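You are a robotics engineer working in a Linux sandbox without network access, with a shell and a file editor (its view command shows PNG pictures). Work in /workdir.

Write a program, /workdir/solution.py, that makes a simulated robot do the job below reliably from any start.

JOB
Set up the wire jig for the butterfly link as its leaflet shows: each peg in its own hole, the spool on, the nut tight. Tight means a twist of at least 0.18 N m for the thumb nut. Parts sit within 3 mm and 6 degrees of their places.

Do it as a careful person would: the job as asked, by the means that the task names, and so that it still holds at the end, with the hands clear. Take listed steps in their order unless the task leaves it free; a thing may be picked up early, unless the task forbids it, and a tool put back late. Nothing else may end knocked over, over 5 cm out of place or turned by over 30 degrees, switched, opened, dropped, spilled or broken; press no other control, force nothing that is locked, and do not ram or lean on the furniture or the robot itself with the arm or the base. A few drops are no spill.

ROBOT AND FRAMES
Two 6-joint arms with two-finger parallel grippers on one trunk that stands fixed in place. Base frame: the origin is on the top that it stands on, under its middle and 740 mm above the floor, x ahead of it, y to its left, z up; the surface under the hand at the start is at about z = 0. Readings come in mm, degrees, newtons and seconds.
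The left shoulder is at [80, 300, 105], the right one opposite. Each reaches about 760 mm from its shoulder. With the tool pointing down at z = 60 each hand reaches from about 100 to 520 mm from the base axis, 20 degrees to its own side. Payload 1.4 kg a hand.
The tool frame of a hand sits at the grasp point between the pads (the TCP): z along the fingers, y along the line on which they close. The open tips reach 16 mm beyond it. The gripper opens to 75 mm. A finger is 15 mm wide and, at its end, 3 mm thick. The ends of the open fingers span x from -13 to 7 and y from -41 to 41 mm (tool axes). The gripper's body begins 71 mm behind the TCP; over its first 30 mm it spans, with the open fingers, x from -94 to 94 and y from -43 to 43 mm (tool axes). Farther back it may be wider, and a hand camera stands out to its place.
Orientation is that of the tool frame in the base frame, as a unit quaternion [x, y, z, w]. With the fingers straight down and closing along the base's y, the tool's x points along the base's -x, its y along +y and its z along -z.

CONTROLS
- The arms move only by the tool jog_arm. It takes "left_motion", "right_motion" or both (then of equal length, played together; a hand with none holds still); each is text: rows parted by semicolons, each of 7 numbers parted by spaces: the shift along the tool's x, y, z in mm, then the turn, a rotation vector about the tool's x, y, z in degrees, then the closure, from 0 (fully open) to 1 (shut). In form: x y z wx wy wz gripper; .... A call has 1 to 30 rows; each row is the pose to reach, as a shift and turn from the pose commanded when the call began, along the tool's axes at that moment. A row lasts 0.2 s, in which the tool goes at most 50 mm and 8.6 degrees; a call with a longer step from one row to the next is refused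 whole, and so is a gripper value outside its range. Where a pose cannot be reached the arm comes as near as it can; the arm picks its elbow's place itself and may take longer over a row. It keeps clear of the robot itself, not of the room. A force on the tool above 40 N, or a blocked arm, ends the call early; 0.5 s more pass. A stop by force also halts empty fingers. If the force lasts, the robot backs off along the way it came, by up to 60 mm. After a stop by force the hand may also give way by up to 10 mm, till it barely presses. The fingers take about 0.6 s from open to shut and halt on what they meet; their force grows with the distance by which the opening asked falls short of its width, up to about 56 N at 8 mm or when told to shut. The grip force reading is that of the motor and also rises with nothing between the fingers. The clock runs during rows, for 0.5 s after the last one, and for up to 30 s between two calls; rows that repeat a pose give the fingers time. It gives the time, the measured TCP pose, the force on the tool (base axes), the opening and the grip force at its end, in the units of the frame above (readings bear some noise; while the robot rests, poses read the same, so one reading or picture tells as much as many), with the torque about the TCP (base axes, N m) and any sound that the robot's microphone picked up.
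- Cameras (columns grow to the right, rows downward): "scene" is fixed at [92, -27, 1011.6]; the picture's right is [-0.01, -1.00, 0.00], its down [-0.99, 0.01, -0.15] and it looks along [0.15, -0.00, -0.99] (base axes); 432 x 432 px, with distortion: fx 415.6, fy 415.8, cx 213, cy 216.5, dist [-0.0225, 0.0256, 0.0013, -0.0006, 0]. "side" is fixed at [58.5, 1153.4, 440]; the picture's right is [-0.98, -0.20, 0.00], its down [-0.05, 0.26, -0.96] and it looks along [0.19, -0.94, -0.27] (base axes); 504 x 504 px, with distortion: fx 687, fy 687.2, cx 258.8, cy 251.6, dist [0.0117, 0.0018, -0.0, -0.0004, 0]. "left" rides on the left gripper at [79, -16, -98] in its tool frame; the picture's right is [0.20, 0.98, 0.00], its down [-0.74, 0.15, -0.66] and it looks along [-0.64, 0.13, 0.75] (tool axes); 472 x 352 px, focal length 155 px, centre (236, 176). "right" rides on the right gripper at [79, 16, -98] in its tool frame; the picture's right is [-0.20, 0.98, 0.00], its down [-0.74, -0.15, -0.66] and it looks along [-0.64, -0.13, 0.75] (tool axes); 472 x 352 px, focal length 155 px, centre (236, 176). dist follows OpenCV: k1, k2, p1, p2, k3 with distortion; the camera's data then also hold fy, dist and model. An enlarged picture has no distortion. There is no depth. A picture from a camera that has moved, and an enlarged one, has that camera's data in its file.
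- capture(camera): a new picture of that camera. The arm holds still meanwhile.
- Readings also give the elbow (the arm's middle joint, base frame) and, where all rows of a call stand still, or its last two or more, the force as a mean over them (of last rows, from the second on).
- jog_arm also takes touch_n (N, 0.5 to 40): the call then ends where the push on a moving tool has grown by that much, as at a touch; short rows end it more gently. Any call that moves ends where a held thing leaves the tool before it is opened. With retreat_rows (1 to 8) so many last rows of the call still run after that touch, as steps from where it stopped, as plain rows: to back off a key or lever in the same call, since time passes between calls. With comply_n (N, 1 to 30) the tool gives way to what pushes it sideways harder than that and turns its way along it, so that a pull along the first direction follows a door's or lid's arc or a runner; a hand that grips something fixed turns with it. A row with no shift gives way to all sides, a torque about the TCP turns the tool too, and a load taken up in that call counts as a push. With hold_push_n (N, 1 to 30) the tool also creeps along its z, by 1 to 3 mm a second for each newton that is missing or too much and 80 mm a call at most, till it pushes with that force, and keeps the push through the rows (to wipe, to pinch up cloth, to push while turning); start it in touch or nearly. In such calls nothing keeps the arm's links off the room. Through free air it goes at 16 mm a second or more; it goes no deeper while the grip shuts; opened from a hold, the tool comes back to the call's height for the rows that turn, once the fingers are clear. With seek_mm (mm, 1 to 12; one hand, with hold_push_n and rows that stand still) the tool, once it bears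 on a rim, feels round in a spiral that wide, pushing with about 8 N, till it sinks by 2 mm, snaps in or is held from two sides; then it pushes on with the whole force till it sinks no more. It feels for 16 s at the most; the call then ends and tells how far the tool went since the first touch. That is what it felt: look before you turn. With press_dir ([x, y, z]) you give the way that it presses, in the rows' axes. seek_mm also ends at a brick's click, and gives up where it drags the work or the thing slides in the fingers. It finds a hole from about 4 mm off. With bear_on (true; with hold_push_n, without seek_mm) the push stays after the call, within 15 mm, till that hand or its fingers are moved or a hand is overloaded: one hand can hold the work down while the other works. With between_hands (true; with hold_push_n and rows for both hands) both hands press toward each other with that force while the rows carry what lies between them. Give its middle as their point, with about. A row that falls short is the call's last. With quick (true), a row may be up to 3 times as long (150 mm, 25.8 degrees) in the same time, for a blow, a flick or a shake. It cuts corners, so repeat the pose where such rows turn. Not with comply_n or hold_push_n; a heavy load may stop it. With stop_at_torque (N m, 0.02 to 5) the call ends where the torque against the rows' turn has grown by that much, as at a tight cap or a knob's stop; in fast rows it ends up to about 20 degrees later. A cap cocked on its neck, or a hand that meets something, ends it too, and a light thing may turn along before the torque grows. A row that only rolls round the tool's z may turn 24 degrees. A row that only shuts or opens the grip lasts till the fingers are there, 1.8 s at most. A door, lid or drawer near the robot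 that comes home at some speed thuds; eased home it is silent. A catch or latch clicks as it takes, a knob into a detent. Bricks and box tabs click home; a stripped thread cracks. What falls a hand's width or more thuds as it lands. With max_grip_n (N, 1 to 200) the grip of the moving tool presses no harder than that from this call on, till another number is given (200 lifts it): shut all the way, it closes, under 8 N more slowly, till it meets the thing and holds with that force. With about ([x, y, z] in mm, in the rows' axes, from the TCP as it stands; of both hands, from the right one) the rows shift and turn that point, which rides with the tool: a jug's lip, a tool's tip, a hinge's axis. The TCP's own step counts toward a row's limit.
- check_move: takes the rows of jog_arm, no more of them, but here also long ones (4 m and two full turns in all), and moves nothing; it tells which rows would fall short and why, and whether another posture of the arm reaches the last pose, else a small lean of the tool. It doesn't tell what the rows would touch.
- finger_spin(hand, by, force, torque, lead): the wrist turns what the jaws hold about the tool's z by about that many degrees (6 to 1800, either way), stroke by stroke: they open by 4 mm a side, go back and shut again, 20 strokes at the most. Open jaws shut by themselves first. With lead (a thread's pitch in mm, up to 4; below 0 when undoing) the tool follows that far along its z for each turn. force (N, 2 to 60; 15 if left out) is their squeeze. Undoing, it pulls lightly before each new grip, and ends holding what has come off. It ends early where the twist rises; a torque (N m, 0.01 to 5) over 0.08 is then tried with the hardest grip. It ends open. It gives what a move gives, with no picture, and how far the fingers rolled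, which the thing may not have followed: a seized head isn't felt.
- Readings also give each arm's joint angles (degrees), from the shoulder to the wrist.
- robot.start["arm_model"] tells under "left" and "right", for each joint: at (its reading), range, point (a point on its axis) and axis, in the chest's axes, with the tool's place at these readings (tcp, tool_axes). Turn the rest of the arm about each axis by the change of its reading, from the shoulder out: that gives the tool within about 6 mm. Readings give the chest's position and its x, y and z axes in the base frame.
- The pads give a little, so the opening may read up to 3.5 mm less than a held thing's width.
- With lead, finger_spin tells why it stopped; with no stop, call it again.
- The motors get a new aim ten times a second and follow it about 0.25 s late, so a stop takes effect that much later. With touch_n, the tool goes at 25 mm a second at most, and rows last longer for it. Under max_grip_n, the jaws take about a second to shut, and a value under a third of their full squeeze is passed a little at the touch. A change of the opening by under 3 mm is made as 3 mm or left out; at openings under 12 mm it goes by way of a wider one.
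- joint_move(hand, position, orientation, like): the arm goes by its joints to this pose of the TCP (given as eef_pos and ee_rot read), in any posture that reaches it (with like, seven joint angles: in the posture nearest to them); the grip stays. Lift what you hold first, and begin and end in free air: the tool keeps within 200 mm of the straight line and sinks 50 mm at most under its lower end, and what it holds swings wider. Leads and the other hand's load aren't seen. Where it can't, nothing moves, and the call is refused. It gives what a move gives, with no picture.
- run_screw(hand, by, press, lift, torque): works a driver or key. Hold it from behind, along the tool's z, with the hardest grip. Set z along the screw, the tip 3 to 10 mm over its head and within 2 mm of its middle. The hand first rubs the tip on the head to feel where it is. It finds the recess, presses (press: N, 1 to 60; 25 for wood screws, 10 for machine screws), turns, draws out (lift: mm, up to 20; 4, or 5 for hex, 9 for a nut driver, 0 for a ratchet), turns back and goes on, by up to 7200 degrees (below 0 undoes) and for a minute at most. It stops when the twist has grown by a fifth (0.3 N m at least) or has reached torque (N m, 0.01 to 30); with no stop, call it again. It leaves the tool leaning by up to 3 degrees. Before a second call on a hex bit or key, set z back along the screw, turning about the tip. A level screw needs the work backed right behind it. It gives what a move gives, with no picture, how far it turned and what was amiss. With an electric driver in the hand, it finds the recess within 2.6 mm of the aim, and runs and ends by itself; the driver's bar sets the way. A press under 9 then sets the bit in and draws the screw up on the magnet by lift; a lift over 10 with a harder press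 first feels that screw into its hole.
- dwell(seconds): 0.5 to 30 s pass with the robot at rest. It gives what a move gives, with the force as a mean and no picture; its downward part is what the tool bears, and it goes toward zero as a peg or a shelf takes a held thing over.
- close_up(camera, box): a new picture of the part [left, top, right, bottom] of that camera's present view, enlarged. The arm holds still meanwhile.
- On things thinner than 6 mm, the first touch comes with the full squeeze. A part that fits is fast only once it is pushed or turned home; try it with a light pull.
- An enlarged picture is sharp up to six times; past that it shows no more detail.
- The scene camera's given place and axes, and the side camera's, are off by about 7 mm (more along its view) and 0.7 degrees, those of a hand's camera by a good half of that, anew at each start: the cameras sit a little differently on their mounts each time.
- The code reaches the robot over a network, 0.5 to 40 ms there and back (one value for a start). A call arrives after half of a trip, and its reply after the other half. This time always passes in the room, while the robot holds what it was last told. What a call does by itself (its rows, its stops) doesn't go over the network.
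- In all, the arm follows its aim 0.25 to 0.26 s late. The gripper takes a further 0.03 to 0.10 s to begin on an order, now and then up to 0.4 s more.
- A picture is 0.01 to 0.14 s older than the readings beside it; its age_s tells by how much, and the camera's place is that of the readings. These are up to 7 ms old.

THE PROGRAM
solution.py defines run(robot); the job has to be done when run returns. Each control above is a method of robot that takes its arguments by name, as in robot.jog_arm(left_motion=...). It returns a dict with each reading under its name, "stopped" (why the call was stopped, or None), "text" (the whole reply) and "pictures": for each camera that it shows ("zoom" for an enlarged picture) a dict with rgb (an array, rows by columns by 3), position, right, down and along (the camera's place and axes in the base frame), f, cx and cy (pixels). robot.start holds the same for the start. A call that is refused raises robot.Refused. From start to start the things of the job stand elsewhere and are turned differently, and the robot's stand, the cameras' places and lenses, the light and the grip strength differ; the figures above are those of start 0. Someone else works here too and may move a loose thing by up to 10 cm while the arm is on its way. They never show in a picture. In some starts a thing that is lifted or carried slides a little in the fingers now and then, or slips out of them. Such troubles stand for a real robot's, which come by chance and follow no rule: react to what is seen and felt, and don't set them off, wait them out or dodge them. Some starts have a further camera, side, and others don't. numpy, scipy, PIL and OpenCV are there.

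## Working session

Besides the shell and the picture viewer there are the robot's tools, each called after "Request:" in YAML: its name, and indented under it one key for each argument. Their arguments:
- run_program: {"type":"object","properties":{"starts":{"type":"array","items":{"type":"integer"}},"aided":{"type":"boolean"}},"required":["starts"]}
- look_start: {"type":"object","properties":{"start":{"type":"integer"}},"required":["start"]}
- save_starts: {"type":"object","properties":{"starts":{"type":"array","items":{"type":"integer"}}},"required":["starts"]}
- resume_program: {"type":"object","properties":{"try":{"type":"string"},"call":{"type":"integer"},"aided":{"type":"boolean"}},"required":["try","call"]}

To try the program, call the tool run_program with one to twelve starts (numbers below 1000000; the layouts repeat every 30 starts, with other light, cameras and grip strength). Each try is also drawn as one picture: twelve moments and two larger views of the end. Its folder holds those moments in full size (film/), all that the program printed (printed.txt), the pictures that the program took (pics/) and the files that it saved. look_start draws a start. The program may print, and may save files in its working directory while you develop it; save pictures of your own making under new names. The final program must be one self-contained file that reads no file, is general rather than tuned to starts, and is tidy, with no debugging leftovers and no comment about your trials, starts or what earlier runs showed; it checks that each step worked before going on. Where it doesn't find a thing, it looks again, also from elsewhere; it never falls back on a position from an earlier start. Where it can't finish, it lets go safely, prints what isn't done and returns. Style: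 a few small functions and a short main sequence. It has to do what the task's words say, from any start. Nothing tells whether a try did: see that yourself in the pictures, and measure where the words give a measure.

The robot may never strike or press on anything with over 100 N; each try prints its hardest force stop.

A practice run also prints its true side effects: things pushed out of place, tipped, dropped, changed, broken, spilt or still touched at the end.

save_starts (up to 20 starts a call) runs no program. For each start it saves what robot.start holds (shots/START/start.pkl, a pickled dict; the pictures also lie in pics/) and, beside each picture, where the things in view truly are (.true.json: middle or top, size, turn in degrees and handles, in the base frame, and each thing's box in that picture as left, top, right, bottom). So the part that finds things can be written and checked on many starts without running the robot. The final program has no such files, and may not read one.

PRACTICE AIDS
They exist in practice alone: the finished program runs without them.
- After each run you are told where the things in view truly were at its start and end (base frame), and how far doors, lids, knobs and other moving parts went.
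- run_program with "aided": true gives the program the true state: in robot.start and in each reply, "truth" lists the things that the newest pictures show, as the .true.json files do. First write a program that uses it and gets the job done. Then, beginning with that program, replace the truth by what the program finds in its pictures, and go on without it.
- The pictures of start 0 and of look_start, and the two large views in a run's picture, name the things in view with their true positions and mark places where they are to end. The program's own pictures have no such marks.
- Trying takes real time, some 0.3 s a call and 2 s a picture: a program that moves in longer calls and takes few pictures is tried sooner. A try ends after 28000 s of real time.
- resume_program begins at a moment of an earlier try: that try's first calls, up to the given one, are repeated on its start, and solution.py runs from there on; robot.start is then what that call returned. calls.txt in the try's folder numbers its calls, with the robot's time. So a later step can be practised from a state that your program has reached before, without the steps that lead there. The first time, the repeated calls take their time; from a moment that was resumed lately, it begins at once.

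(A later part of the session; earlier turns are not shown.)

```bash
cd /workdir && cat src/s7_act.py
```

```text
# ---------------------------------------------------------------- handling the parts

def sight_part(arm, part, radius, axes):
    """The part as the hand's camera shows it near where it is expected. Its size there corrects the hand's pose."""
    view, known = look(arm.cell, arm, part.centre, part.shape.size + radius + 3), radius < 8
    seen = locate(part, view, radius, axes, [min(radius, 12) / 2] * 3 + [6] * 3)
    seen = levelled(locate(seen, view, 3, axes_near(seen.axis), [3, 3, 3, 5, 5, 5]), view)
    placed = slid(seen, view.eye, part.centre) if known or arm.cell.other(arm).held else grounded(seen, view.eye)
    note('sight', part.kind, placed.centre, 'raw', seen.centre[2], 'moved', placed.centre - part.centre, 'tilt', seen.tilt, 'turned', angle_between(seen.axis, part.axis), 'score', seen.score); shot(view, seen)  #dbg
    if seen.score < .85:
        raise Trouble(f"the {part.kind} is not where it was")
    arm.local = shift((.45 if known else .85) * (placed.centre - seen.centre)) @ arm.local
    return placed


def sight_held(arm, lifted=True):
    """Check that the part is in the fingers and see how it sits. Once lifted, it has most likely slid down."""
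    held, down = arm.held, -arm.pose[2, :3]
    if not -5 < arm.opening - width(held) < 2:
        raise Trouble(f"the {held.kind} is not in the fingers")
    view = look_at_hand(arm, held.centre, held.shape.size + 10)
    axes = np.array([turn("y", angle)[:3, :3] @ unit(held.axis * [1, 0, 1]) for angle in range(-30, 31, 6)])
    seen = locate(held, view, 8, axes, [2, 2, 2, 3, 5, 3])
    likely = slid(seen, view.eye, held.centre, np.eye(3) + np.outer(down, down) * (-.9 if lifted else 9)).centre
    raw = seen.centre.copy()  #dbg
    seen.pose[:3, 3] += np.clip(.8 - .15 * norm(likely - held.centre), 0, 1) * (likely - seen.centre)
    note('held', seen.centre, 'raw', raw, 'moved', seen.centre - held.centre, 'axis', seen.axis, 'turned', angle_between(seen.axis, held.axis), 'score', seen.score, 'open', arm.opening); shot(view, seen)  #dbg
    if seen.score < .5:
        raise Trouble(f"the {held.kind} sits badly in the fingers")
    arm.held = seen


def sight_jig(arm):
    """Correct the hand's pose by the holes that its camera shows."""
    view = look(arm.cell, arm, HOLES.mean(0), 62)
    before = view.pose
    holes = register(view, 9, (3, .7))
    if len(holes) == 0:
        raise Trouble("the jig's holes are not to be seen")
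    was = arm.pose  #dbg
    arm.local = view.pose @ inv(before) @ arm.local
    note('jig', len(holes), unscrew(inv(was) @ arm.pose))  #dbg


def approach(stance, opening=None):
    """Take the other arm out of the way and go to where the stance begins."""
    arm = stance.arm
    arm.cell.attempt = stance.pose
    park(arm.cell.other(arm))
    if opening:
        arm.grip(opening)
    travel(arm, stance.ready)


def close_on(stance, part):
    """Bring the fingers round the part, led by the camera, and shut them."""
    arm, beside_body = stance.arm, by_stem(stance.hold) and abs(part.axis @ stance.way) < .7
    stops = np.array([(part.shape.half + 12) * stance.way, 0 * UP]) - 4 * beside_body * part.axis
    arm.grip(stance.opening)
    for stop in [*stops, 0 * UP][:2 + beside_body]:
        arm.settle(shift(stop) @ aligned(stance.pose, stance.hold.pose, part.pose), within=1.5)
        part = sight_part(arm, part, 6, axes_near(part.axis))
        arm.settle(shift(stop) @ aligned(stance.pose, stance.hold.pose, part.pose), within=1)
    arm.held = Part(part.kind, inv(arm.pose) @ part.pose)
    note('closing', arm.held.centre - stance.hold.centre, arm.held.axis)  #dbg
    arm.held.pose[1, 3] = stance.hold.centre[1]
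    arm.grip(0, max_grip_n=40)
    sight_held(arm, lifted=False)


def lift(arm, seat):
    """Raise the held part clear of what it stood on or in."""
    on_seat = arm.load.apart(seat) < 12
    arm.nudge(max(30, on_seat * (entry_height(seat) + 12 + seat.centre[2] - arm.load.centre[2])) * UP)


def pick(cell, parts, seat):
    """Take up the part that is easiest to bring to the seat; gives the arm that holds it."""
    for _ in range(4):
        part, stance = plan_grasp(cell, parts, seat)
        approach(stance, stance.opening + 12)
        room = min([40] + [part.apart(other) for other in cell.parts if other.kind == part.kind and other is not part])
        seen = sight_part(stance.arm, part, max(room / 2, 9), all_axes(part.kind))
        as_planned = angle_between(seen.axis, part.axis) < 10 and norm(seen.centre - part.centre) < (5 if stance.cost > 2 else 10)
        part.pose = seen.pose
        if as_planned:
            close_on(stance, seen)
            cell.parts.remove(part)
            lift(stance.arm, seat)
            return stance.arm
    raise Trouble(f"it is not clear how the {seat.kind} lies")


def let_go(arm, opening, away):
    arm.held = None
    arm.grip(opening)
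    arm.nudge(away)


def lower(arm, goal, steer=False, stride=2.5):
    """Lower the held part's nose to the goal step by step. Gives False, easing off, if something bears it first."""
    free, lag = arm.force[2], 0.
    while (miss := goal - arm.load.nose)[2] < -1:
        step = np.r_[.6 * steer * miss[:2], np.clip(miss[2], -stride, -1.5)]
        arm.nudge(step)
        lag = max(0., lag + miss[2] - step[2] - (goal - arm.load.nose)[2])
        note('  down', arm.load.nose - goal, 'lag', lag, arm.force)  #dbg
        if lag > 1 and lag + arm.force[2] - free > 10:
            arm.nudge(.7 * lag * UP)
            return False
    return True


def lay_down(arm):
    put, rest, stance = plan_rest(arm)
    note('lay', put.centre, put.axis, stance.cost)  #dbg
    approach(stance)
    arm.settle(shift(12 * UP) @ stance.pose, within=2)
    lower(arm, put.nose - 8 * UP)
    note('laid', arm.load.centre - put.centre)  #dbg
    let_go(arm, arm.opening + 12, 35 * stance.way)
    arm.cell.parts.append(rest)


def hand_over(giver, seat):
    """Pass a part that is held by its stem to the other hand, which takes it by its body."""
    sight_held(giver)
    stance, joints = plan_meeting(giver, seat)
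    taker = stance.arm
    travel(giver, joints)
    sight_held(giver)
    taker.grip(stance.opening + 20)
    travel(taker, stance.ready)
    close_on(stance, sight_part(taker, giver.load, 20, axes_near(giver.load.axis)))
    let_go(giver, giver.opening + 14, -45 * giver.pose[:3, 2])
    park(giver)
    return taker


# ---------------------------------------------------------------- fitting the parts

def allowed_gap(seat):
    """How high above its seat a part may stay when it is put on; the nut stays on the thread."""
    return 11. if seat.kind == "nut" else 2.


def held_gap(arm, seat):
    """How high the hand's camera shows the held part above its seat."""
    sight_jig(arm)
    sight_held(arm)
    note('gap', arm.load.nose - seat.nose, arm.force)  #dbg
    return (arm.load.nose - seat.nose)[2]


def put_on(arm, seat):
    """Lead the held part by sight into its hole or over the stud, and down till something bears it."""
    mouth = seat.nose + entry_height(seat) * UP
    for height in (4, -4):
        sight_jig(arm)
        if not lower(arm, mouth + height * UP, steer=True):
            return
    if lower(arm, seat.nose + (allowed_gap(seat) + 2) * UP, stride=6):
        lower(arm, seat.nose - 8 * UP)


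def insert(arm, seat):
    """Bring the held part down on its seat and let go of it. Gives False if it is not held well enough for that."""
    for attempt in range(4):
        stance = seat_stance(arm, seat, arm.held)
        if stance.cost > 25 or arm.held.tilt < (165 if seat.kind == "nut" else 137):
            return False
        approach(stance)
        sight_held(arm)
        if angle_between(arm.held.axis, stance.hold.axis) > 4 or norm(arm.held.centre - stance.hold.centre) > 5:
            continue
        arm.settle(shift((entry_height(seat) + 11) * UP) @ aligned(stance.pose, arm.held.pose, seat.pose), within=1.5)
        put_on(arm, seat)
        gap = held_gap(arm, seat)
        if gap > allowed_gap(seat) + 2:
            note('BLOCKED', arm.load.nose - seat.nose - entry_height(seat) * UP)  #dbg
            arm.jog([np.zeros(6)] * 3, hold_push_n=12 + 4 * attempt, seek_mm=7, press_dir=(-arm.pose[2, :3]).round(3).tolist())
            note('seek', arm.load.nose - seat.nose - entry_height(seat) * UP, arm.force)  #dbg
            gap = held_gap(arm, seat)
        if gap < allowed_gap(seat) + 2:
            let_go(arm, stance.opening, 30 * stance.way)
            return True
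        if abs(gap - entry_height(seat)) < 5:
            on_rim = slid(arm.load, apply(arm.pose, arm.lens[:3, 3]), seat.centre + entry_height(seat) * UP, np.diag(UP))
            arm.held.pose = inv(arm.pose) @ on_rim.pose
        lift(arm, seat)
    raise Trouble(f"the {seat.kind} does not go on")


def seat_gap(arm, seat):
    """How high the hand's camera shows the part above its seat; endless if it is not there."""
    sight_jig(arm)
    view = look(arm.cell, arm, seat.centre, seat.shape.size + 14)
    seen = slid(locate(seat, view, 10, axes_near(UP), [3] * 6), view.eye, seat.centre, np.diag([1, 1, 0]))
    note('SEATED', seat.kind, seen.centre - seat.centre, seen.tilt, seen.score); shot(view, seen)  #dbg
    gap = (seen.centre - seat.centre)[2]
    return gap if seen.score > .85 and seen.tilt < 5 and seen.apart(seat) < 2 and gap > -2.5 else np.inf


def hover(cell, seat):
    """Bring an empty hand over the seat; gives its stance there."""
    parts, cell.parts = cell.parts, [part for part in cell.parts if part.fitted or part.apart(seat) > 40]
    stance = cheapest(seat_stance(arm, seat, best_hold(arm, seat)[1]) for arm in cell.arms)
    cell.parts = parts
    if stance.arm is None:
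        raise Trouble(f"the {seat.kind}'s place is out of reach")
    approach(stance, stance.opening)
    return stance


def stroke_span(stance, seat):
    """From and to which turn, from the stance, the hand can go round the nut."""
    arm, span = stance.arm, []
    hand = hand_spheres(stance.opening, arm.side)
    for sign in (-1, 1):
        angle, joints = 0, stance.ready
        while abs(angle) < 150:
            joints = arm.solve(turned(stance.pose, seat.centre, angle + 10 * sign), joints, margin=6.)
            if joints is None or clearance(arm, joints, hand[hand[:, 2] < -20]) < 12:
                break
            angle += 10 * sign
        span.append(angle)
    first = max(span[0], min(-85, span[1] - 170))
    return first, min(span[1], first + 170)


def run_down(stance, seat, gap):
    """Spin the nut lightly, stroke by stroke, till it resists; gives the twist that the free strokes took."""
    arm, (first, last), drags = stance.arm, stroke_span(stance, seat), []
    start = turned(stance.pose, seat.centre, first)
    arm.grip(stance.opening)
    arm.move(shift(25 * UP) @ start)
    arm.settle(start, within=1.5)
    nut = Part("nut", shift(gap * UP) @ seat.pose)
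    view = look(arm.cell, arm, nut.centre, nut.shape.size + 10)
    nut = slid(locate(nut, view, 5, [UP], [3] * 6), view.eye, nut.centre, np.diag(UP))
    note('nut', first, last, nut.centre - seat.centre, nut.score); shot(view, nut)  #dbg
    start = shift((nut.centre - seat.centre) * [1, 1, 0]) @ start
    for _ in range(int((gap + 3) / PITCH * 360 / max(last - first, 30))):
        arm.move(start)
        arm.grip(0, max_grip_n=15)
        if abs(arm.opening - width(stance.hold)) > 5:
            raise Trouble("the nut is not between the fingers")
        resists = arm.roll(nut.centre, last - first, stop_at_torque=.15)
        note('  stroke', arm.pose[:3, 3] - seat.centre, arm.force, arm.twist, arm.opening, resists)  #dbg
        drags += [] if resists else [arm.twist]
        arm.grip(stance.opening)
        if resists:
            break
        arm.roll(nut.centre, first - last)
    return drags


def tighten(cell, seat):
    """Run the nut down to the collar and twist it until it is tight."""
    stance, drags = hover(cell, seat), []
    arm, gap = stance.arm, seat_gap(stance.arm, seat)
    for _ in range(4):
        if gap > allowed_gap(seat):
            raise Trouble("the nut is not on the stud")
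        drags += run_down(stance, seat, gap)
        arm.nudge(25 * UP)
        arm.move(shift(25 * UP) @ stance.pose)
        gap = seat_gap(arm, seat)
        if gap < 2:
            arm.settle(stance.pose, within=1)
            arm.grip(0, max_grip_n=200)
            twists, wanted = [0], NUT_TWIST + np.clip(np.median(drags or [.1]), 0, .25)
            while min(twists[-2:]) < wanted and twists[-1] < wanted + .2 and len(twists) < 35:
                arm.roll(seat.centre, 1.5)
                twists.append(arm.twist)
            note('TWISTS', wanted, twists)  #dbg
            let_go(arm, stance.opening, 30 * UP)
            if twists[-1] >= wanted:
                return
    raise Trouble("the nut does not come tight")


def fit(cell, seat):
    """Bring a part to the seat. Gives False if it has only been laid down to be taken anew."""
    if not cell.loose(seat.kind):
        search(cell, seat.kind)
    parts = cell.loose(seat.kind)
    arm = pick(cell, [part for part in parts if box_distance(part.centre * [1, 1, 0], PLATE) <= 0] or parts, seat)
    if by_stem(arm.held):
        arm = hand_over(arm, seat)
    if not insert(arm, seat):
        lay_down(arm)
        return False
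    if seat_gap(arm, seat) > allowed_gap(seat):
        raise Trouble(f"the {seat.kind} is not in its place")
    return True


def empty_hands(cell, seat):
    """Lay down what is held and get both hands clear."""
    for arm in sorted(cell.arms, key=lambda arm: 1 + by_stem(arm.held) if arm.held else 0):
        other = cell.other(arm)
        if norm((arm.pose - other.pose)[:3, 3]) < 80:
            let_go(arm, arm.opening + 12, -70 * arm.pose[:3, 2])
        elif arm.held and arm.opening > 2:
            lift(arm, seat)
            lay_down(arm)
        elif clearance(arm, arm.joints, loaded_hand(arm)) < 20:
            let_go(arm, arm.opening + 6, 35 * UP)
        arm.held = None


def persist(cell, seat):
    """Fit a part at the seat. After each trouble, clear the hands, look anew and try again."""
    troubled = False
    for _ in range(12):
        try:
            if troubled:
                empty_hands(cell, seat)
                look_around(cell)
            if (troubled and seat_gap(hover(cell, seat).arm, seat) <= allowed_gap(seat)) or fit(cell, seat):
                if seat.kind == "nut":
                    tighten(cell, seat)
                cell.parts = [part for part in cell.parts if part.fitted or part.apart(seat) > 10] + [seat]
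                return
            troubled = False
        except Trouble as trouble:
            print(f"{seat.kind}: {trouble}")
            note('TROUBLE', trouble)  #dbg
            troubled = True
            cell.failures.append(cell.attempt)
    raise Trouble(f"the {seat.kind} could not be fitted")


def unfilled(cell):
    return [seat for seat in SEATS if seat not in cell.parts]


def give_up(cell):
    """Leave nothing in the hands and take them away, as far as that can be done."""
    with contextlib.suppress(Trouble):
        empty_hands(cell, (unfilled(cell) or SEATS)[0])
    for arm in cell.arms:
        with contextlib.suppress(Trouble):
            if arm.held:
                lower(arm, arm.load.nose * [1, 1, 0] - 8 * UP)
                let_go(arm, arm.opening + 12, 35 * UP)
            park(arm)


def run(robot):
    cell = Cell(robot)
    try:
        for arm in cell.arms:
            arm.follow(joint_line(arm, arm.joints, arm.parked))
        find_jig(cell)
        calibrate(cell)
        look_around(cell)
        for _ in range(3):
            for seat in unfilled(cell):
                persist(cell, seat)
            look_around(cell)
            if not unfilled(cell):
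                note('DONE')  #dbg
                return
    except Trouble as trouble:
        print(f"Stopped: {trouble}.")
        note('TROUBLE final', trouble)  #dbg
        give_up(cell)
    print("Not fitted:", ", ".join(seat.kind for seat in unfilled(cell)) or "nothing")
```

```bash
cd /workdir && cat src/s2_view.py src/s2b_parts.py src/s2c_survey.py
```

```text
# ---------------------------------------------------------------- pictures

class View:
    """An enlarged picture and the pose from which it was taken."""

    def __init__(self, picture, pose, arm=None):
        self.rgb, self.pose, self.arm = picture["rgb"].astype(np.float32), pose, arm
        self.f, self.middle = picture["f"], np.array([picture["cx"], picture["cy"]]) - .5
        if arm:
            self.reading, self.joints, self.opening = camera_pose(picture) @ inv(arm.mount), arm.joints, arm.opening

    @property
    def eye(self):
        return self.pose[:3, 3]

    def project(self, local):
        return self.middle + self.f * local[..., :2] / np.maximum(local[..., 2:], 1.)

    def pixels(self, points):
        return self.project((points - self.eye) @ self.pose[:3, :3])

    def rays(self, pixels):
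        flat = (np.asarray(pixels, float) - self.middle) / self.f
        return unit(np.concatenate([flat, np.ones_like(flat[..., :1])], -1) @ self.pose[:3, :3].T)

    def at_height(self, pixels, z):
        rays = self.rays(pixels)
        return self.eye + rays * (z - self.eye[2]) / rays[..., 2:]

    def contains(self, pixels, border=0.):
        return ((pixels >= border) & (pixels <= np.array(self.rgb.shape[1::-1]) - 1 - border)).all(-1)

    def shows(self, points):
        """Which points lie in the picture and not behind a finger of the hand that took it."""
        shown = self.contains(self.pixels(points), 3)
        if self.arm:
            points, eye = apply(self.arm.lens @ inv(self.pose), points), self.arm.lens[:3, 3]
            x, y, z = (points[:, None] + unit(eye - points)[:, None] * np.arange(0, 90, 2.)[:, None]).T
            depth = np.abs(y) - self.opening / 2
            shown &= ~((z < TIP + 1) & (x < 8) & (x > finger_back(z) - 1) & (depth > -.4) & (depth < 6.5 - .2 * z)).any(0)
        return shown

    def smooth(self):
        return cv2.GaussianBlur(self.rgb, (0, 0), .9)

    def facing(self, centre, radius, scale):
        """The view turned straight at the centre and cut to the radius, scale pixels to the mm."""
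        view, half = copy.copy(self), int(radius * scale)
        view.pose, view.f = frame_along(centre - self.eye, self.eye), scale * norm(centre - self.eye)
        view.middle = np.array([half, half], float)
        grid = np.stack(np.meshgrid(*[np.arange(2 * half + 1)] * 2), -1)
        view.rgb = sample(cv2.GaussianBlur(self.rgb, (0, 0), .35 * self.f / view.f), self.pixels(self.eye + 100 * view.rays(grid)))
        return view

    def from_above(self, low, high, z, scale):
        """The picture as a map of the level z, scale pixels to the mm, and where it is covered."""
        xs, ys = np.meshgrid(np.arange(low[0], high[0], 1 / scale), np.arange(low[1], high[1], 1 / scale))
        pixels = self.pixels(np.stack([xs, ys, np.full_like(xs, z)], -1))
        return sample(self.rgb, pixels), self.contains(pixels)


def sample(image, pixels):
    grid = pixels.astype(np.float32).reshape(len(pixels), -1, 2)
    values = cv2.remap(image, grid, None, cv2.INTER_LINEAR, borderMode=cv2.BORDER_REPLICATE)
    return values.reshape(pixels.shape[:-1] + image.shape[2:])


def close_up(cell, camera, pose, centre, radius):
    """An enlarged picture of the ball about the centre, by a camera at that pose."""
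    whole = View(cell.robot.start["pictures"][camera], pose)
    corners = whole.pixels(centre + radius * directions(45, 180))
    size = np.array(whole.rgb.shape[1::-1])
    half = size / 2 * np.clip((np.ptp(corners, axis=0) / size).max(), 1 / 6, 1)
    middle = np.clip((corners.min(0) + corners.max(0)) / 2, half, size - half)
    box = [int(round(value)) for value in (*(middle - half), *(middle + half))]
    return cell.call("close_up", camera=camera, box=box)["pictures"]["zoom"]


def look(cell, arm, centre, radius):
    """A view of a place in the room from a hand's camera or, with no arm, from the scene camera."""
    if arm is None:
        return View(close_up(cell, "scene", cell.scene_pose, centre, radius), cell.scene_pose)
    picture = close_up(cell, arm.name, arm.pose @ arm.lens, centre, radius)
    return View(picture, arm.local @ arm.corrected(camera_pose(picture) @ inv(arm.mount), arm.joints) @ arm.lens, arm)


def look_at_hand(arm, centre, radius):
    """A view in the tool frame."""
    return View(close_up(arm.cell, arm.name, arm.lens, np.array(centre), radius), arm.lens, arm)


# ---------------------------------------------------------------- finding the jig

def dark_spots(view, low, high, scale=3):
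    """Middles of the round dark spots, as large as the jig's holes, at the level of its plate."""
    level = PLATE_TOP - 1
    image, covered = view.from_above(low, high, level, scale)
    grey = cv2.GaussianBlur(image.mean(2), (0, 0), .4 * scale)
    ground = cv2.morphologyEx(grey, cv2.MORPH_CLOSE, cv2.getStructuringElement(cv2.MORPH_ELLIPSE, (11 * scale,) * 2))
    dark = 1 - grey / (ground + 3)
    response = cv2.GaussianBlur(np.clip(dark - .25, 0, .3), (0, 0), 2 * scale)
    covered = ndimage.minimum_filter(covered, 11 * scale, mode="constant")
    peaks = (response == ndimage.maximum_filter(response, 8 * scale)) & (response > .07) & covered
    spots, reach = [], 5 * scale
    for row, col in np.argwhere(peaks):
        patch = np.clip(dark[row - reach:row + reach + 1, col - reach:col + reach + 1] - .65 * dark[row, col], 0, .1)
        if patch.any() and not patch[[0, -1]].any() and not patch[:, [0, -1]].any():
            spots.append([*(low + (ndimage.center_of_mass(patch)[::-1] + np.array([col, row]) - reach) / scale), level])
    return np.array(spots).reshape(-1, 3)


def match_grid(spots, max_shift):
    """Pair the spots with the jig's holes by growing the grid from a seed; gives both lists of indices."""
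    best, grid = (0, [], []), HOLES[:, :2]
    if len(spots) < 8:
        return best[1:]
    tree = cKDTree(spots[:, :2])
    crowded = np.argsort(tree.query(spots[:, :2], 8)[0].sum(1))
    for seed, hole in itertools.product(spots[crowded[:3], :2], grid):
        if norm(seed - hole) > max_shift:
            continue
        placed = grid + seed - hole
        for reach, tolerance in ((27, 5), (45, 3), (200, 3), (200, 2)):
            gaps, nearest = tree.query(placed)
            good = (gaps < tolerance) & (norm(grid - hole, axis=1) < reach)
            warp = cv2.findHomography(grid[good], spots[nearest[good], :2])[0] if good.sum() >= 5 else None
            if warp is None:
                break
            placed = cv2.perspectiveTransform(grid[None], warp)[0]
        else:
            best = max(best, (good.sum() - .01 * norm(seed - hole), np.flatnonzero(good), nearest[good]), key=lambda m: m[0])
    return best[1:]


def match_near(spots, max_shift):
    """Pair the spots with the nearest holes, as far as they agree on one shift."""
    offsets = spots - HOLES[:, None] + UP
    holes, chosen = np.nonzero(norm(offsets, axis=2) < max_shift)
    votes = offsets[holes, chosen]
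    agreeing = max(norm(votes[:, None] - votes, axis=2) < 2.5, key=sum, default=[])
    return holes[agreeing], chosen[agreeing]


def resect(view, points, pixels, spread):
    """The view's pose that best explains the pixels, given how far off it may be (mm, degrees)."""
    spread = np.repeat(spread, 3)

    def errors(step):
        seen = view.project(apply(inv(view.pose @ screw(step)), points))
        return np.r_[(seen - pixels).ravel() / .35, step / spread]

    return view.pose @ screw(least_squares(errors, np.zeros(6), loss="soft_l1").x)


def register(view, max_shift, spread):
    """Correct the view's pose by the jig's holes; gives the indices of the holes that it shows."""
    low, high = HOLES.min(0)[:2] - max_shift - 10, HOLES.max(0)[:2] + max_shift + 10
    spots = dark_spots(view, low, high)
    holes, chosen = (match_grid if max_shift > 9 else match_near)(spots, max_shift)
    if len(holes) < 5:
        return []
    view.pose = resect(view, HOLES[holes] - UP, view.pixels(spots[chosen]), spread)
    return holes


def find_jig(cell):
    """Place the robot and the scene camera in the jig's frame."""
    cell.base = np.eye(4)
    cell.scene_pose = camera_pose(cell.robot.start["pictures"]["scene"])
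    for middle in ((290, 30), (290, 200), (290, -140)):
        view = look(cell, None, np.r_[middle, PLATE_TOP], 210)
        spots = dark_spots(view, np.subtract(middle, 230.), np.add(middle, 230.), 2)
        if len(spots) < 30:
            continue
        gaps, near = cKDTree(spots).query(spots, 5)
        links = (spots[near] - spots[:, None])[np.abs(gaps - 18) < 1.5]
        field = np.median(spots[(np.abs(gaps - 18) < 1.5).sum(1) >= 3], axis=0)
        heading = np.degrees(np.angle(((links[:, 0] + 1j * links[:, 1]) ** 4).sum())) / 4
        found = []
        for quarter in range(4):
            base = shift(HOLES.mean(0) * [1, 1, 0]) @ turn("z", -heading - 90 * quarter) @ shift(-field * [1, 1, 0])
            holes, chosen = match_grid(apply(base, spots), 40)
            if len(holes) >= 28:
                base = shift((HOLES[holes] - apply(base, spots[chosen])).mean(0) * [1, 1, 0]) @ base
                ends = apply(inv(base), [[x, y, PLATE_TOP] for x in (-55, 122) for y in (-45, -25, 25, 45)])
                light = sample(view.rgb, view.pixels(ends)).mean(1)
                found.append((light[:4].mean() - light[4:].mean(), base))
        if found:
            cell.base = max(found, key=lambda guess: guess[0])[1]
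            cell.scene_pose = cell.base @ cell.scene_pose
            view = look(cell, None, HOLES.mean(0), 90)
            if len(register(view, 8, (9, .7))) >= 25:
                cell.scene_pose = view.pose
                return
    raise Trouble("the jig was not found")


# ---------------------------------------------------------------- seeing the parts

def ramp(values, zero, one):
    return np.clip((values - zero) / (one - zero), 0, 1)


def tint(rgb, kind):
    """How much each pixel has the colour of that kind of part, from 0 to 1."""
    hue, saturation, value = cv2.split(cv2.cvtColor(rgb / 255, cv2.COLOR_RGB2HSV))

    def near(middle, width, least):
        return ramp(np.abs((hue - middle + 180) % 360 - 180), width + 4, width) * ramp(saturation, least - .12, least)

    if kind == "collar":
        return ramp(saturation, .36, .26) * ramp(value, .25, .45)
    if kind == "spool":
        return np.maximum(ramp(value, .6, .45) * (1 - near(125, 55, .15)), near(24, 10, .65))
    if kind == "nut":
        return np.maximum(near(48, 14, .56), ramp(value, .95, 1) * near(52, 14, .1))
    return near(*{"blue": (222, 18, .33), "red": (358, 10, .52), "yellow": (50, 10, .52)}[kind])


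@functools.lru_cache(maxsize=None)
def own_outline(shape, polar, distance):
    """Visible edges (points, directions, weights) of a shape seen from a place in its x-z plane."""
    eye = distance * np.array([np.sin(np.radians(polar)) + 1e-6, 0, np.cos(np.radians(polar))])
    corners = np.array(shape.profile, float)
    sides = np.roll(corners, -1, 0) - corners
    normals, edges = unit(sides[:, ::-1] * [1, -1]), []
    for i, (r, z) in enumerate(corners):
        angles = np.linspace(0, 2 * np.pi, int(2 * np.pi * r), endpoint=False)
        cos, sin = np.cos(angles), np.sin(angles)
        before, after = (out * (eye[0] * cos - r) + up * (eye[2] - z) > 0 for out, up in normals[[i - 1, i]])
        crease = .6 if normals[i - 1] @ normals[i] < .5 else shape.chamfer_contrast
        edges.append(np.c_[r * cos, r * sin, z + 0 * cos, -sin, cos, 0 * cos, (before ^ after) + crease * (before & after)])
        out, up = normals[i]
        if out > .1 and abs(r - up * (eye[2] - z) / out) < eye[0]:
            cos = (r - up * (eye[2] - z) / out) / eye[0]
            line = corners[i] + np.arange(.5, norm(sides[i]))[:, None] * unit(sides[i])
            for sin in np.sqrt(1 - cos ** 2) * np.array([-1, 1]):
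                plane = np.array([[cos, sin, 0], [0, 0, 1]])
                edges.append(np.c_[line @ plane, np.tile([*unit(sides[i]) @ plane, 1], (len(line), 1))])
    edges = np.vstack(edges)
    sight = edges[:, None, :3] + unit(eye - edges[:, :3])[:, None] * np.arange(1, 45, 1.5)[:, None]
    off_axis = np.hypot(sight[..., 0], sight[..., 1])
    outside = corners[:np.argmax(corners[:, 1]) + 1]
    blocked = (off_axis >= 1.23 * shape.bore) & (off_axis < np.interp(sight[..., 2], *outside.T[::-1], 0, 0) - .2)
    edges = edges[(edges[:, 6] > 0) & ~blocked.any(1)]
    return edges[:, :3], edges[:, 3:6], edges[:, 6]


def outline(part, view):
    """The part's visible edges: their places, pixels, normals in the picture and weights."""
    eye = apply(inv(part.pose), view.eye)
    points, directions, weights = own_outline(part.shape, round(angle_between(UP, eye)), 1.2 ** round(np.log(norm(eye)) / np.log(1.2)))
    pose = part.pose @ turn("z", np.degrees(np.arctan2(eye[1], eye[0])))
    points = apply(pose, points)
    pixels = view.pixels(points)
    along = unit(view.pixels(points + .1 * directions @ pose[:3, :3].T) - pixels)
    return points, pixels, along[:, ::-1] * [1, -1], weights


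def evidence(view, kind):
    """For each pixel, the direction of its edge (as a doubled angle) and whether it has the part's colour."""
    image = cv2.GaussianBlur(np.log(view.rgb + 25), (0, 0), .7)
    image += image - image.mean(2, keepdims=True)
    slope = cv2.Sobel(image, -1, 1, 0) + 1j * cv2.Sobel(image, -1, 0, 1)
    field = (slope ** 2).sum(2) / ((np.abs(slope) ** 2).sum(2) + .25 ** 2)
    edges = cv2.GaussianBlur(np.dstack([field.real, field.imag]), (0, 0), 1)
    return np.dstack([edges, tint(view.rgb, kind)]).astype(np.float32)


def template(part, view, reach, shown):
    """What the evidence looks like about a part that lies in the middle of the view, as far as it is shown."""
    points, pixels, normals, weights = outline(part, view)
    pixels = np.round(pixels - view.middle + reach).astype(np.int32)
    weights = weights * shown[pixels[:, 1], pixels[:, 0]]
    doubled = (normals[:, 0] + 1j * normals[:, 1]) ** 2 * weights / part.shape.girth
    image = np.zeros((2 * reach + 1, 2 * reach + 1, 3), np.float32)
    np.add.at(image, (pixels[:, 1], pixels[:, 0], slice(0, 2)), np.c_[doubled.real, doubled.imag])
    body = np.zeros(image.shape[:2], np.float32)
    pin = ((points - part.centre) @ part.axis < -part.shape.half - .1) & (part.shape.bore == 0)
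    cv2.fillConvexPoly(body, cv2.convexHull(pixels[~pin]), 1)
    around = cv2.dilate(body, np.ones((5, 5))) - body
    image[..., 2] = shown * (.5 * body / body.sum() - .3 * (part.shape.bore == 0) * around / around.sum())
    return image, .25 * weights.sum() / part.shape.girth


def match(view, kind, centre, radius, axes, scale):
    """Score the part for each axis, row and column about the centre; also gives a place's line of sight."""
    size = SHAPES[kind].size + 3
    facing, reach = view.facing(centre, radius + size, scale), int(size * scale)
    field, scores, grid = evidence(facing, kind), [], np.mgrid[-reach:reach + 1, -reach:reach + 1].T
    shown = view.shows(view.eye + norm(centre - view.eye) * facing.rays(facing.middle + grid.reshape(-1, 2)))
    for axis in axes:
        image, cost = template(Part(kind, frame_along(axis, centre)), facing, reach, shown.reshape(grid.shape[:2]) | (radius > 10))
        scores.append(cv2.matchTemplate(field, image, cv2.TM_CCORR) - cost)
    return np.array(scores), lambda row, col: facing.rays([col + reach, row + reach])


def resting(kind, axis, eye, ray):
    """The part, slid along a line of sight till it touches what lies under it."""
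    rim = SHAPES[kind].surface() @ frame_along(axis, eye)[:3, :3].T
    heights = np.arange(60., 0, -.5)
    centres = eye + ray * ((heights - eye[2]) / ray[2])[:, None]
    points = centres[:, None] + rim
    gaps = np.min([points[..., 2]] + [box_distance(points, box + [[2, 2, 0], [-2, -2, 0]]) for box in (BOARD, PLATE, RACK)], axis=(0, 2))
    return Part(kind, frame_along(axis, centres[np.argmax(gaps < .25)]))


def edge_offsets(view, pixels, normals, reach):
    """How far along its normal the nearest clear edge lies from each pixel, and how clear it is."""
    steps = np.arange(-np.ceil(reach) - 1, np.ceil(reach) + 1.1, .5)
    lines = sample(view.smooth, pixels[:, None] + normals[:, None] * steps[:, None])
    slope = np.gradient(lines, .5, axis=1)
    strength = norm(2 * slope - slope.mean(2, keepdims=True), axis=2) / (lines.mean((1, 2))[:, None] + 25)
    strength = ndimage.gaussian_filter1d(strength, 1.2, axis=1)
    left, middle, right = strength[:, :-2], strength[:, 1:-1], strength[:, 2:]
    merit = (middle >= left) * (middle > right) * np.sqrt(middle) * np.exp(-(steps[1:-1] / reach) ** 2)
    best = np.arange(len(pixels)), merit.argmax(1)
    left, middle, right = left[best], middle[best], right[best]
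    offsets = steps[1:-1][best[1]] + .25 * (right - left) / np.maximum(2 * middle - left - right, 1e-9)
    clear = (merit[best] > 0) * middle ** 2 / (middle ** 2 + .035 ** 2)
    return offsets * (clear > 0), clear


def refine(part, view, spread):
    """Fit the part's pose to the edges in the view. The spread (mm, degrees) tells how far off it may be."""
    prior, total, part = 1 / np.square(spread), np.zeros(6), Part(part.kind, part.pose)
    for reach in (2., 1.5, 1., 1., .7, .7, .5):
        points, pixels, normals, weights = outline(part, view)
        weights, scale = weights * view.shows(points), view.f / ((part.centre - view.eye) @ view.pose[:3, 2])
        offsets, clear = edge_offsets(view, pixels, normals, max(reach * scale, 1.5))
        pull = np.stack([((view.pixels(points + .01 * way) - pixels) * normals).sum(1) for way in np.eye(3)], 1) * 100
        slope = np.c_[pull, np.radians(np.cross(points - part.centre, pull))]
        agree = clear / (1 + (offsets / max(.35 * reach * scale, .6)) ** 2) ** 2
        trust = weights ** 2 * agree / (1 + .15 * scale) ** 2
        step = np.linalg.solve(np.diag(prior) + slope.T @ (slope * trust[:, None]), slope.T @ (trust * offsets) - prior * total)
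        total += step
        part.pose = screw(np.r_[part.centre + step[:3], step[3:]]) @ frame(part.pose[:3, :3])
    part.score = (weights * (agree - .25)).sum() / part.shape.girth
    return part


def locate(guess, view, radius, axes, spread):
    """The pose near the guess, starting from one of the axes or from the guess itself, that best explains the view."""
    axes = np.array([guess.axis, *axes])
    scores, ray = match(view, guess.kind, guess.centre, radius, axes, 2.)
    merits, found = scores.max((1, 2)), []
    ranked = np.argsort(-merits)
    stem_first = axes @ (guess.centre - view.eye) > 0
    tried = {0, *ranked[:5], *ranked[stem_first[ranked]][:2], *ranked[~stem_first[ranked]][:2]}
    for i, farther in itertools.product(tried, (-1.4, 0, 1.4)):
        sight = ray(*np.unravel_index(scores[i].argmax(), scores[i].shape))
        centre = view.eye + sight * (norm(guess.centre - view.eye) + farther * spread[2])
        part = refine(Part(guess.kind, frame_along(axes[i], centre)), view, spread)
        faint_boss = .35 * (part.kind == "nut") * ramp(part.axis @ sight, 0, .5)
        found.append((merits[i] + 2.5 * part.score + faint_boss - .01 * min(angle_between(part.axis, guess.axis), 8), part))
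        part.score += merits[i]
    return max(found, key=lambda option: option[0])[1]


def all_axes(kind):
    return directions(15, 180 if SHAPES[kind].stem else 90)


def axes_near(axis):
    return directions(7, 14) @ frame_along(axis, (0, 0, 0))[:3, :3].T


def levelled(part, view):
    """The part fitted again as standing or lying exactly, if it nearly does."""
    axis = -part.axis if part.tilt > 90 and not part.shape.stem else part.axis
    if 6 < part.tilt % 90 < 84:
        return Part(part.kind, frame_along(axis, part.centre), part.score)
    axis = axis * ([0, 0, 1] if abs(axis[2]) > .5 else [1, 1, 0])
    return Part(part.kind, refine(Part(part.kind, frame_along(axis, part.centre)), view, [3, 3, 3, .4, .4, 5]).pose, part.score)


def slid(part, eye, centre, weights=np.eye(3)):
    """The part moved along its line of sight to where it is nearest to the centre."""
    ray = part.centre - eye
    return Part(part.kind, shift(ray * (ray @ weights @ (centre - part.centre)) / (ray @ weights @ ray)) @ part.pose, part.score)


def grounded(part, eye):
    """The part moved along its line of sight onto what it seems to rest on, or into the hole that it stands in."""
    top = resting(part.kind, part.axis, eye, part.centre - eye).centre
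    in_hole = part.tilt < 10 and not part.shape.bore and top[2] > RACK[1, 2] + part.shape.half + 6
    rest = min([top, top - in_hole * part.shape.stem * UP], key=lambda centre: abs(centre[2] - part.centre[2]))
    return slid(part, eye, rest, np.diag(UP)) if abs(rest[2] - part.centre[2]) < 7 else part


def distinct(scores, scale):
    """The scores, capped by how much they fall off 5 mm away; along a mere straight edge they do not."""
    ring = np.abs(np.hypot(*np.mgrid[-6 * scale:6 * scale + 1, -6 * scale:6 * scale + 1]) - 5 * scale) < .7
    return np.minimum(scores, 2.5 * (scores - [cv2.dilate(layer, ring.astype(np.uint8)) for layer in scores]))


def may_be_loose(cell, centre, eye):
    """Whether something seen there is within reach, and neither a known part nor the furniture."""
    sight = centre + unit(eye - centre) * np.arange(-30, 100, 3)[:, None]
    known = any(part.distance(sight).min() < 2 for part in cell.parts)
    in_reach = min(norm(centre - arm.foot) for arm in cell.arms) < 620
    return in_reach and not known and room_distance(cell, sight[sight[:, 2] >= centre[2]]).min() > -6


def likely_places(cell, kind, tiles):
    """The places in the tiles (view, centre, radius) that look most like that kind of part."""
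    axes, found, places = directions(22.5 if kind in ("collar", "nut") else 30, 90), [], []
    for view, centre, radius in tiles:
        scores, ray = match(view, kind, centre, radius, axes, 1)
        scores = distinct(scores, 1)
        best = scores.max(0)
        peaks = np.argwhere((best == ndimage.maximum_filter(best, 15)) & (best > .4))
        found += [(best[row, col], axes[scores[:, row, col].argmax()], view.eye, ray(row, col)) for row, col in peaks]
    for _, axis, eye, ray in sorted(found, key=lambda peak: -peak[0]):
        centre = resting(kind, axis, eye, ray).centre
        if may_be_loose(cell, centre, eye) and all(norm(centre - other) > 13 for other in places):
            places.append(centre)
            yield centre


def seen_from_afar(kind, view, centre):
    axes = all_axes(kind)
    scores, ray = match(view, kind, centre, 10, axes, 2)
    scores[0] += .1
    middle = np.s_[:, 9:-9, 9:-9]
    i, row, col = np.unravel_index(scores[middle].argmax(), scores[middle].shape)
    part = resting(kind, axes[i], view.eye, ray(row + 9, col + 9))
    part.score = distinct(scores[i:i + 1], 2)[middle][0, row, col]
    return part


def survey(cell, tiles):
    """Add to the known parts those that the tiles show. A place where a try has failed counts for less."""
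    arm = tiles[0][0].arm
    for kind in ("blue", "red", "spool", "yellow", "nut", "collar"):
        missing = len(PATTERN.get(kind, [kind])) - sum(part.kind == kind for part in cell.parts)
        places = itertools.islice(likely_places(cell, kind, tiles), missing and missing + 2)
        found = [seen_from_afar(kind, look(cell, arm, place, 44), place) for place in places]
        note('survey', kind, [(p.centre.round(0).tolist(), round(p.tilt), round(float(p.score), 2)) for p in found])  #dbg
        for part in found:
            part.score -= .08 * sum(norm(pose[:3, 3] - part.centre) < 30 for pose in cell.failures)
        cell.parts += [part for part in sorted(found, key=lambda part: -part.score)[:missing] if part.score > (.8 if arm else .62)]
```

```bash
cd /workdir && cp -r src my/src_v4 && cat my/sub.py my/off.py my/t25.py my/build.sh my/devlog.py my/e6.py my/t26.py; cat my/sum.sh; ls; ls my | tr '\n' ' '
```

```text
def sub(f, pairs):
    s=open('/workdir/src/'+f).read()
    for a,b in pairs:
        if isinstance(a,tuple): a=s[s.index(a[0]):s.index(a[1]) if a[1] else None]
        assert s.count(a)==1,(f,a)
        s=s.replace(a,b)
    open('/workdir/src/'+f,'w').write(s)
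# offline helpers: exec this to get the program's namespace + log loading + replay
import glob,pickle,sys,os,time,json
sys.path.insert(0,'/workdir/my')
from sheet import sheet
exec(compile(''.join(open(f).read() for f in sorted(glob.glob('/workdir/src/s*.py'))),'/workdir/solution.py','exec'))
np.set_printoptions(precision=2, suppress=True, linewidth=200)
def note(*a): print(*a)
def load(run):
    d=glob.glob(f'/workdir/runs/{run}')[-1];st,notes=pickle.load(open(d+'/head.pkl','rb'))
    return st,[x for f in sorted(glob.glob(d+'/log[0-9]*.pkl')) for x in pickle.load(open(f,'rb'))],notes
def kind_of(name):
    for k in SHAPES:
        if k in name and 'cone' not in name: return k
class Replay:
    class Refused(Exception): pass
    def __init__(s,run): s.start,s.log,s.notes=load(run);s.i=0
    def __getattr__(s,name):
        def f(**k):
            n,kk,r=s.log[s.i];s.i+=1
            assert n==name,(s.i,n,name)
            if isinstance(r,str): raise s.Refused(r)
            return r
        return f
DSS=[1,3,4,9,10,12,13,14,16,17,30]
def ds(s):
    D=pickle.load(open(f'/workdir/my/ds_{s}.pkl','rb'))
    for v in D['fing']+D['tiles']+D['sights']+[t[k] for t in D['th'] for k in('scene','hand') if t[k]]: v.rgb=v.rgb.astype(np.float32)
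    return D
def bgr(v): return np.clip(v.rgb,0,255).astype(np.uint8)[...,::-1].copy()
def crop(im,c,h,out=None):
    r=cv2.getRectSubPix(im,(int(2*h),int(2*h)),(float(c[0]),float(c[1])))
    return cv2.resize(r,(out,out),interpolation=cv2.INTER_CUBIC) if out else r
def label(im,s): cv2.putText(im,s,(2,12),0,.4,(255,0,255));return im
def draw(v,p,out=128,rad=30,txt='',least=.2):
    c=v.pixels(p.centre);r=rad*v.f/((p.centre-v.eye)@v.pose[:3,2]);im=crop(bgr(v),c,r,out);k=out/int(2*r)
    pts,px,n,w=outline(p,v);w=w*v.shows(pts)
    for u,ww in zip(px,w):
        if ww>least: cv2.circle(im,tuple(np.round(((u-c)*k+out/2-.5)*16).astype(int)),4,(0,255,0) if ww>.9 else (255,0,255),-1,cv2.LINE_AA,4)
    return label(im,txt)
def shot(*a): pass
def mkview(e):
    import types
    v=View(e['pic'],e['pose']);v.arm=types.SimpleNamespace(lens=e['lens'],opening=e['opening']);v.opening=e['opening'];return v
def grid(ims,n,f):
    ims=ims+[ims[0]*0]*(-len(ims)%n);cv2.imwrite(f,np.vstack([np.hstack(ims[i:i+n]) for i in range(0,len(ims),n)]))
def at(rb,pts,i):
    """cell just before call i (1-based)"""
    cell=Cell(rb);cell.state=([rb.start]+[x[2] for x in rb.log[:i-1] if 'left_eef_pos' in x[2]])[-1];d=pts[i-1]
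    vars(cell).update(d['cell']);cell.parts=[Part(*p) for p in d['parts']]
    for a,(v,h) in zip(cell.arms,d['arms']): vars(a).update(v);a.held=h and Part(*h)
    return cell
def view_at(rb,pts,i):
    cell=at(rb,pts,i);nm,k,r=rb.log[i-1];pic=r['pictures']['zoom']
    if k['camera']=='scene': return cell,View(pic,cell.scene_pose)
    a=cell.arms[k['camera']=='right'];return cell,View(pic,a.local@a.corrected(camera_pose(pic)@inv(a.mount),a.joints)@a.lens,a)
def opened(run):
    d=glob.glob(f'/workdir/runs/{run}')[-1];return Replay(run),pickle.load(open(d+'/points.pkl','rb'))
def nominal(s):
    cell=pickle.load(open(f'/workdir/my/ds_{s}.pkl','rb'))['cell'];cell.failures=[]
    for a in cell.arms: a.local=np.eye(4);a.held=None
    return cell
exec(open('/workdir/my/off.py').read())
def show(c,kind,seat=None):
    t=time.time();seat=seat or [s for s in SEATS if s.kind==kind and all(s.apart(p)>3 or p.kind!=kind for p in c.parts)][0]
    try:
        p,st=plan_grasp(c,c.loose(kind),seat);print('   tool z',st.pose[:3,2],'x',st.pose[:3,0],'blind',round(blindness(st.arm,st.pose,p),1),'t',round(time.time()-t,1))
        st.arm.held=st.hold;c.parts.remove(p);s2=seat_stance(st.arm,seat,st.hold);print('   seat',s2.cost,None if s2.pose is None else s2.pose[:3,0])
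        if s2.cost>25 and not by_stem(st.hold): put,rest,s3=plan_rest(st.arm);print('   rest',put.centre,put.axis,s3.cost,round(time.time()-t,1))
    except Trouble as e: print(e,time.time()-t)
if __name__=='__main__':
  for run,i,kind in(('017_start16',285,'blue'),('017_start13',257,'blue'),('017_start13',310,'blue'),('017_start5',593,'red'),('017_start5',956+1,'nut'),('017_start5',635,'spool'),('017_start4',405,'spool')):
    rb,pts=opened(run);c=at(rb,pts,i);c.failures=[]
    for a in c.arms: a.held=None
    show(c,kind)
#!/bin/bash
cd /workdir; cat src/s*.py "$@" my/devlog.py > solution.py; python3 -m py_compile solution.py
import pickle, time, traceback
np.set_printoptions(precision=2, suppress=True, linewidth=200)
class Rec:
    def __init__(s, robot):
        s._r = robot; s.start = robot.start; s.Refused = robot.Refused; s.log = []; s.notes = []
    def __getattr__(s, name):
        def f(**k):
            try: r = getattr(s._r, name)(**k)
            except s.Refused as e:
                s.log.append((name, k, str(e))); raise
            s.log.append((name, k, r)); return r
        return f
    def save(s):
        pickle.dump((s.start, s.notes), open('head.pkl', 'wb'))
        for i in range(0, len(s.log), 60): pickle.dump(s.log[i:i+60], open(f'log{i//60:03d}.pkl', 'wb'))
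        open('notes.txt', 'w').write('\n'.join(f'{i} {n}' for i, n in s.notes) + '\n')
def note(*a):
    REC.notes.append((len(REC.log), ' '.join(f'{x:.2f}' if isinstance(x, float) else str(x) for x in a)))
def truth(cell):
    tr = cell.robot.start['truth']; return tr if isinstance(tr, list) else tr['things']
def kind_of(name):
    for k in SHAPES:
        if k in name and 'cone' not in name: return k
_run = run
def run(robot):
    global REC
    REC = Rec(robot)
    try: _run(REC)
    except Exception:
        note(traceback.format_exc()); print(traceback.format_exc()[-100:])
    REC.save()
SHOTS = []
def shot(v, p):
    out = 200; c = v.pixels(p.centre); r = (p.shape.size + 8) * v.f / ((p.centre - v.eye) @ v.pose[:3, 2]); n = max(int(2 * r), 4)
    im = cv2.resize(cv2.getRectSubPix(v.rgb.astype(np.uint8)[..., ::-1].copy(), (n, n), (float(c[0]), float(c[1]))), (out, out), interpolation=cv2.INTER_AREA)
    im = (255 * (im / 255.) ** .75).astype(np.uint8)
    pts, px, _, w = outline(p, v)
    for u, ww in zip(px, w * v.shows(pts)):
        if ww > .2: cv2.circle(im, tuple(np.round(((u - c) * out / n + out / 2 - .5) * 16).astype(int).tolist()), 4, (0, 255, 0) if ww > .9 else (255, 0, 255), -1, cv2.LINE_AA, 4)
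    cv2.putText(im, f'{len(REC.log)} {p.score:.2f}', (2, 12), 0, .45, (255, 255, 0)); SHOTS.append(im)
_save = Rec.save
def save(s):
    _save(s)
    for k in range(0, len(SHOTS), 48):
        ims = SHOTS[k:k + 48]; ims += [ims[0] * 0] * (-len(ims) % 8)
        cv2.imwrite(f'shots{k // 48}.jpg', np.vstack([np.hstack(ims[i:i + 8]) for i in range(0, len(ims), 8)]))
Rec.save = save
def freeze(cell):
    P = lambda p: None if p is None else (p.kind, p.pose.copy(), p.score, p.fitted)
    return dict(cell={k: copy.deepcopy(v) for k, v in vars(cell).items() if k not in ('robot', 'state', 'parts', 'arms')}, parts=[P(p) for p in cell.parts],
                arms=[({k: copy.deepcopy(v) for k, v in vars(a).items() if k not in ('cell', 'held')}, P(a.held)) for a in cell.arms])
def thaw(robot, run, call):
    live = robot.start
    robot.start = pickle.load(open(f'/workdir/runs/{run}/head.pkl', 'rb'))[0]
    d = pickle.load(open(f'/workdir/runs/{run}/points.pkl', 'rb'))[call]
    cell = Cell(robot); cell.state = live if 'left_eef_pos' in live else robot.dwell(seconds=.5)
    vars(cell).update(d['cell']); cell.parts = [Part(*p) for p in d['parts']]
    for a, (v, h) in zip(cell.arms, d['arms']): vars(a).update(v); a.held = h and Part(*h)
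    return cell
POINTS = {}
_call = Cell.call
def call(self, control, **arguments):
    POINTS[len(REC.log)] = freeze(self)
    return _call(self, control, **arguments)
Cell.call = call
_save2 = Rec.save
def save(s):
    _save2(s); pickle.dump(POINTS, open('points.pkl', 'wb'))
Rec.save = save
def run(robot):
    global OFFSET, SEEK
    cell = thaw(robot, '015_start7', 142); seat = seats()[2]
    arm = pick(cell, cell.loose('blue'), seat)
    stance = seat_stance(arm, seat, arm.held); approach(stance)
    for SEEK, off in [(7, (3.5, 0)), (7, (0, 3.5)), (7, (-3.5, 0)), (7, (0, -3.5)), (11, (3.5, 0)), (11, (0, 3.5)), (11, (-3.5, 0)), (11, (0, -3.5)), (7, (2, 0)), (7, (0, 2)), (7, (-2, 0)), (7, (0, -2))]:
        OFFSET = np.r_[off, 0.]; note('=== SEEK', SEEK, off)
        sight_held(arm)
        arm.settle(shift((entry_height(seat) + 11) * UP) @ aligned(stance.pose, arm.held.pose, seat.pose), within=1.5)
        put_on(arm, seat)
        gap = held_gap(arm, seat)
        if gap > 4:
            try: arm.jog([np.zeros(6)] * 3, hold_push_n=12, seek_mm=SEEK, press_dir=(-arm.pose[2, :3]).round(3).tolist())
            except Trouble as t: note('TROUBLE', t)
            note('seek', cell.state['stopped'], cell.state['text'][:150].replace('\n', ' '))
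            gap = held_gap(arm, seat)
        lift(arm, seat)
exec(open('/workdir/my/off.py').read())
for run in ('017_start4','017_start5','015_start9','015_start3'):
    rb,pts=opened(run);c=at(rb,pts,100);c.failures=[];out=[]
    for a in c.arms: a.held=None
    for k,s in enumerate(SEATS):
        c.parts=SEATS[:k];out.append('/'.join(f'{best_hold(a,s)[0]:.1f}' for a in c.arms))
    print(run,*out)
#!/bin/bash
# summary of runs: sum.sh 015
for d in /workdir/runs/$1*; do echo "== $(basename $d) $(grep -c SEATED $d/notes.txt) seated"; grep -E "TROUBLE|BLOCKED|seek|PRESS|TWISTS|DONE|Trouble|Error|meeting|lay |laid" $d/notes.txt | grep -v "raise " | cut -c1-${2:-170}; done
__pycache__
my
pics
runs
shots
solution.py
src
start0
NOTES.md a.jpg a.png afar.pkl b.png base.py build.sh cal.py cal_006_start0.pkl cal_006_start13.pkl cal_006_start7.pkl calls.py devlog.py ds.py ds_1.pkl ds_10.pkl ds_12.pkl ds_13.pkl ds_14.pkl ds_16.pkl ds_17.pkl ds_3.pkl ds_30.pkl ds_4.pkl ds_9.pkl e1.py e2.py e3.py e4.py e5.py e6.py jigdim.py mk.py mont.py mont0.png mont1.png n.sh notes.py nuts.pkl o1.txt o2.txt off.py parts_1.pkl parts_10.pkl parts_12.pkl parts_13.pkl parts_14.pkl parts_16.pkl parts_17.pkl parts_3.pkl parts_30.pkl parts_4.pkl parts_9.pkl plot.py sheet.py show.py src_v1 src_v2 src_v3 src_v4 sub.py sum.sh surveys.pkl t.py t10.py t11.py t12.py t13.py t14.py t15.py t16.py t17.py t18.py t19.py t2.py t20.py t21.py t22.py t23.py t24.py t25.py t26.py t3.py t4.py t5.py t6.py t7.py t8.py t9.py tab.py 
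```

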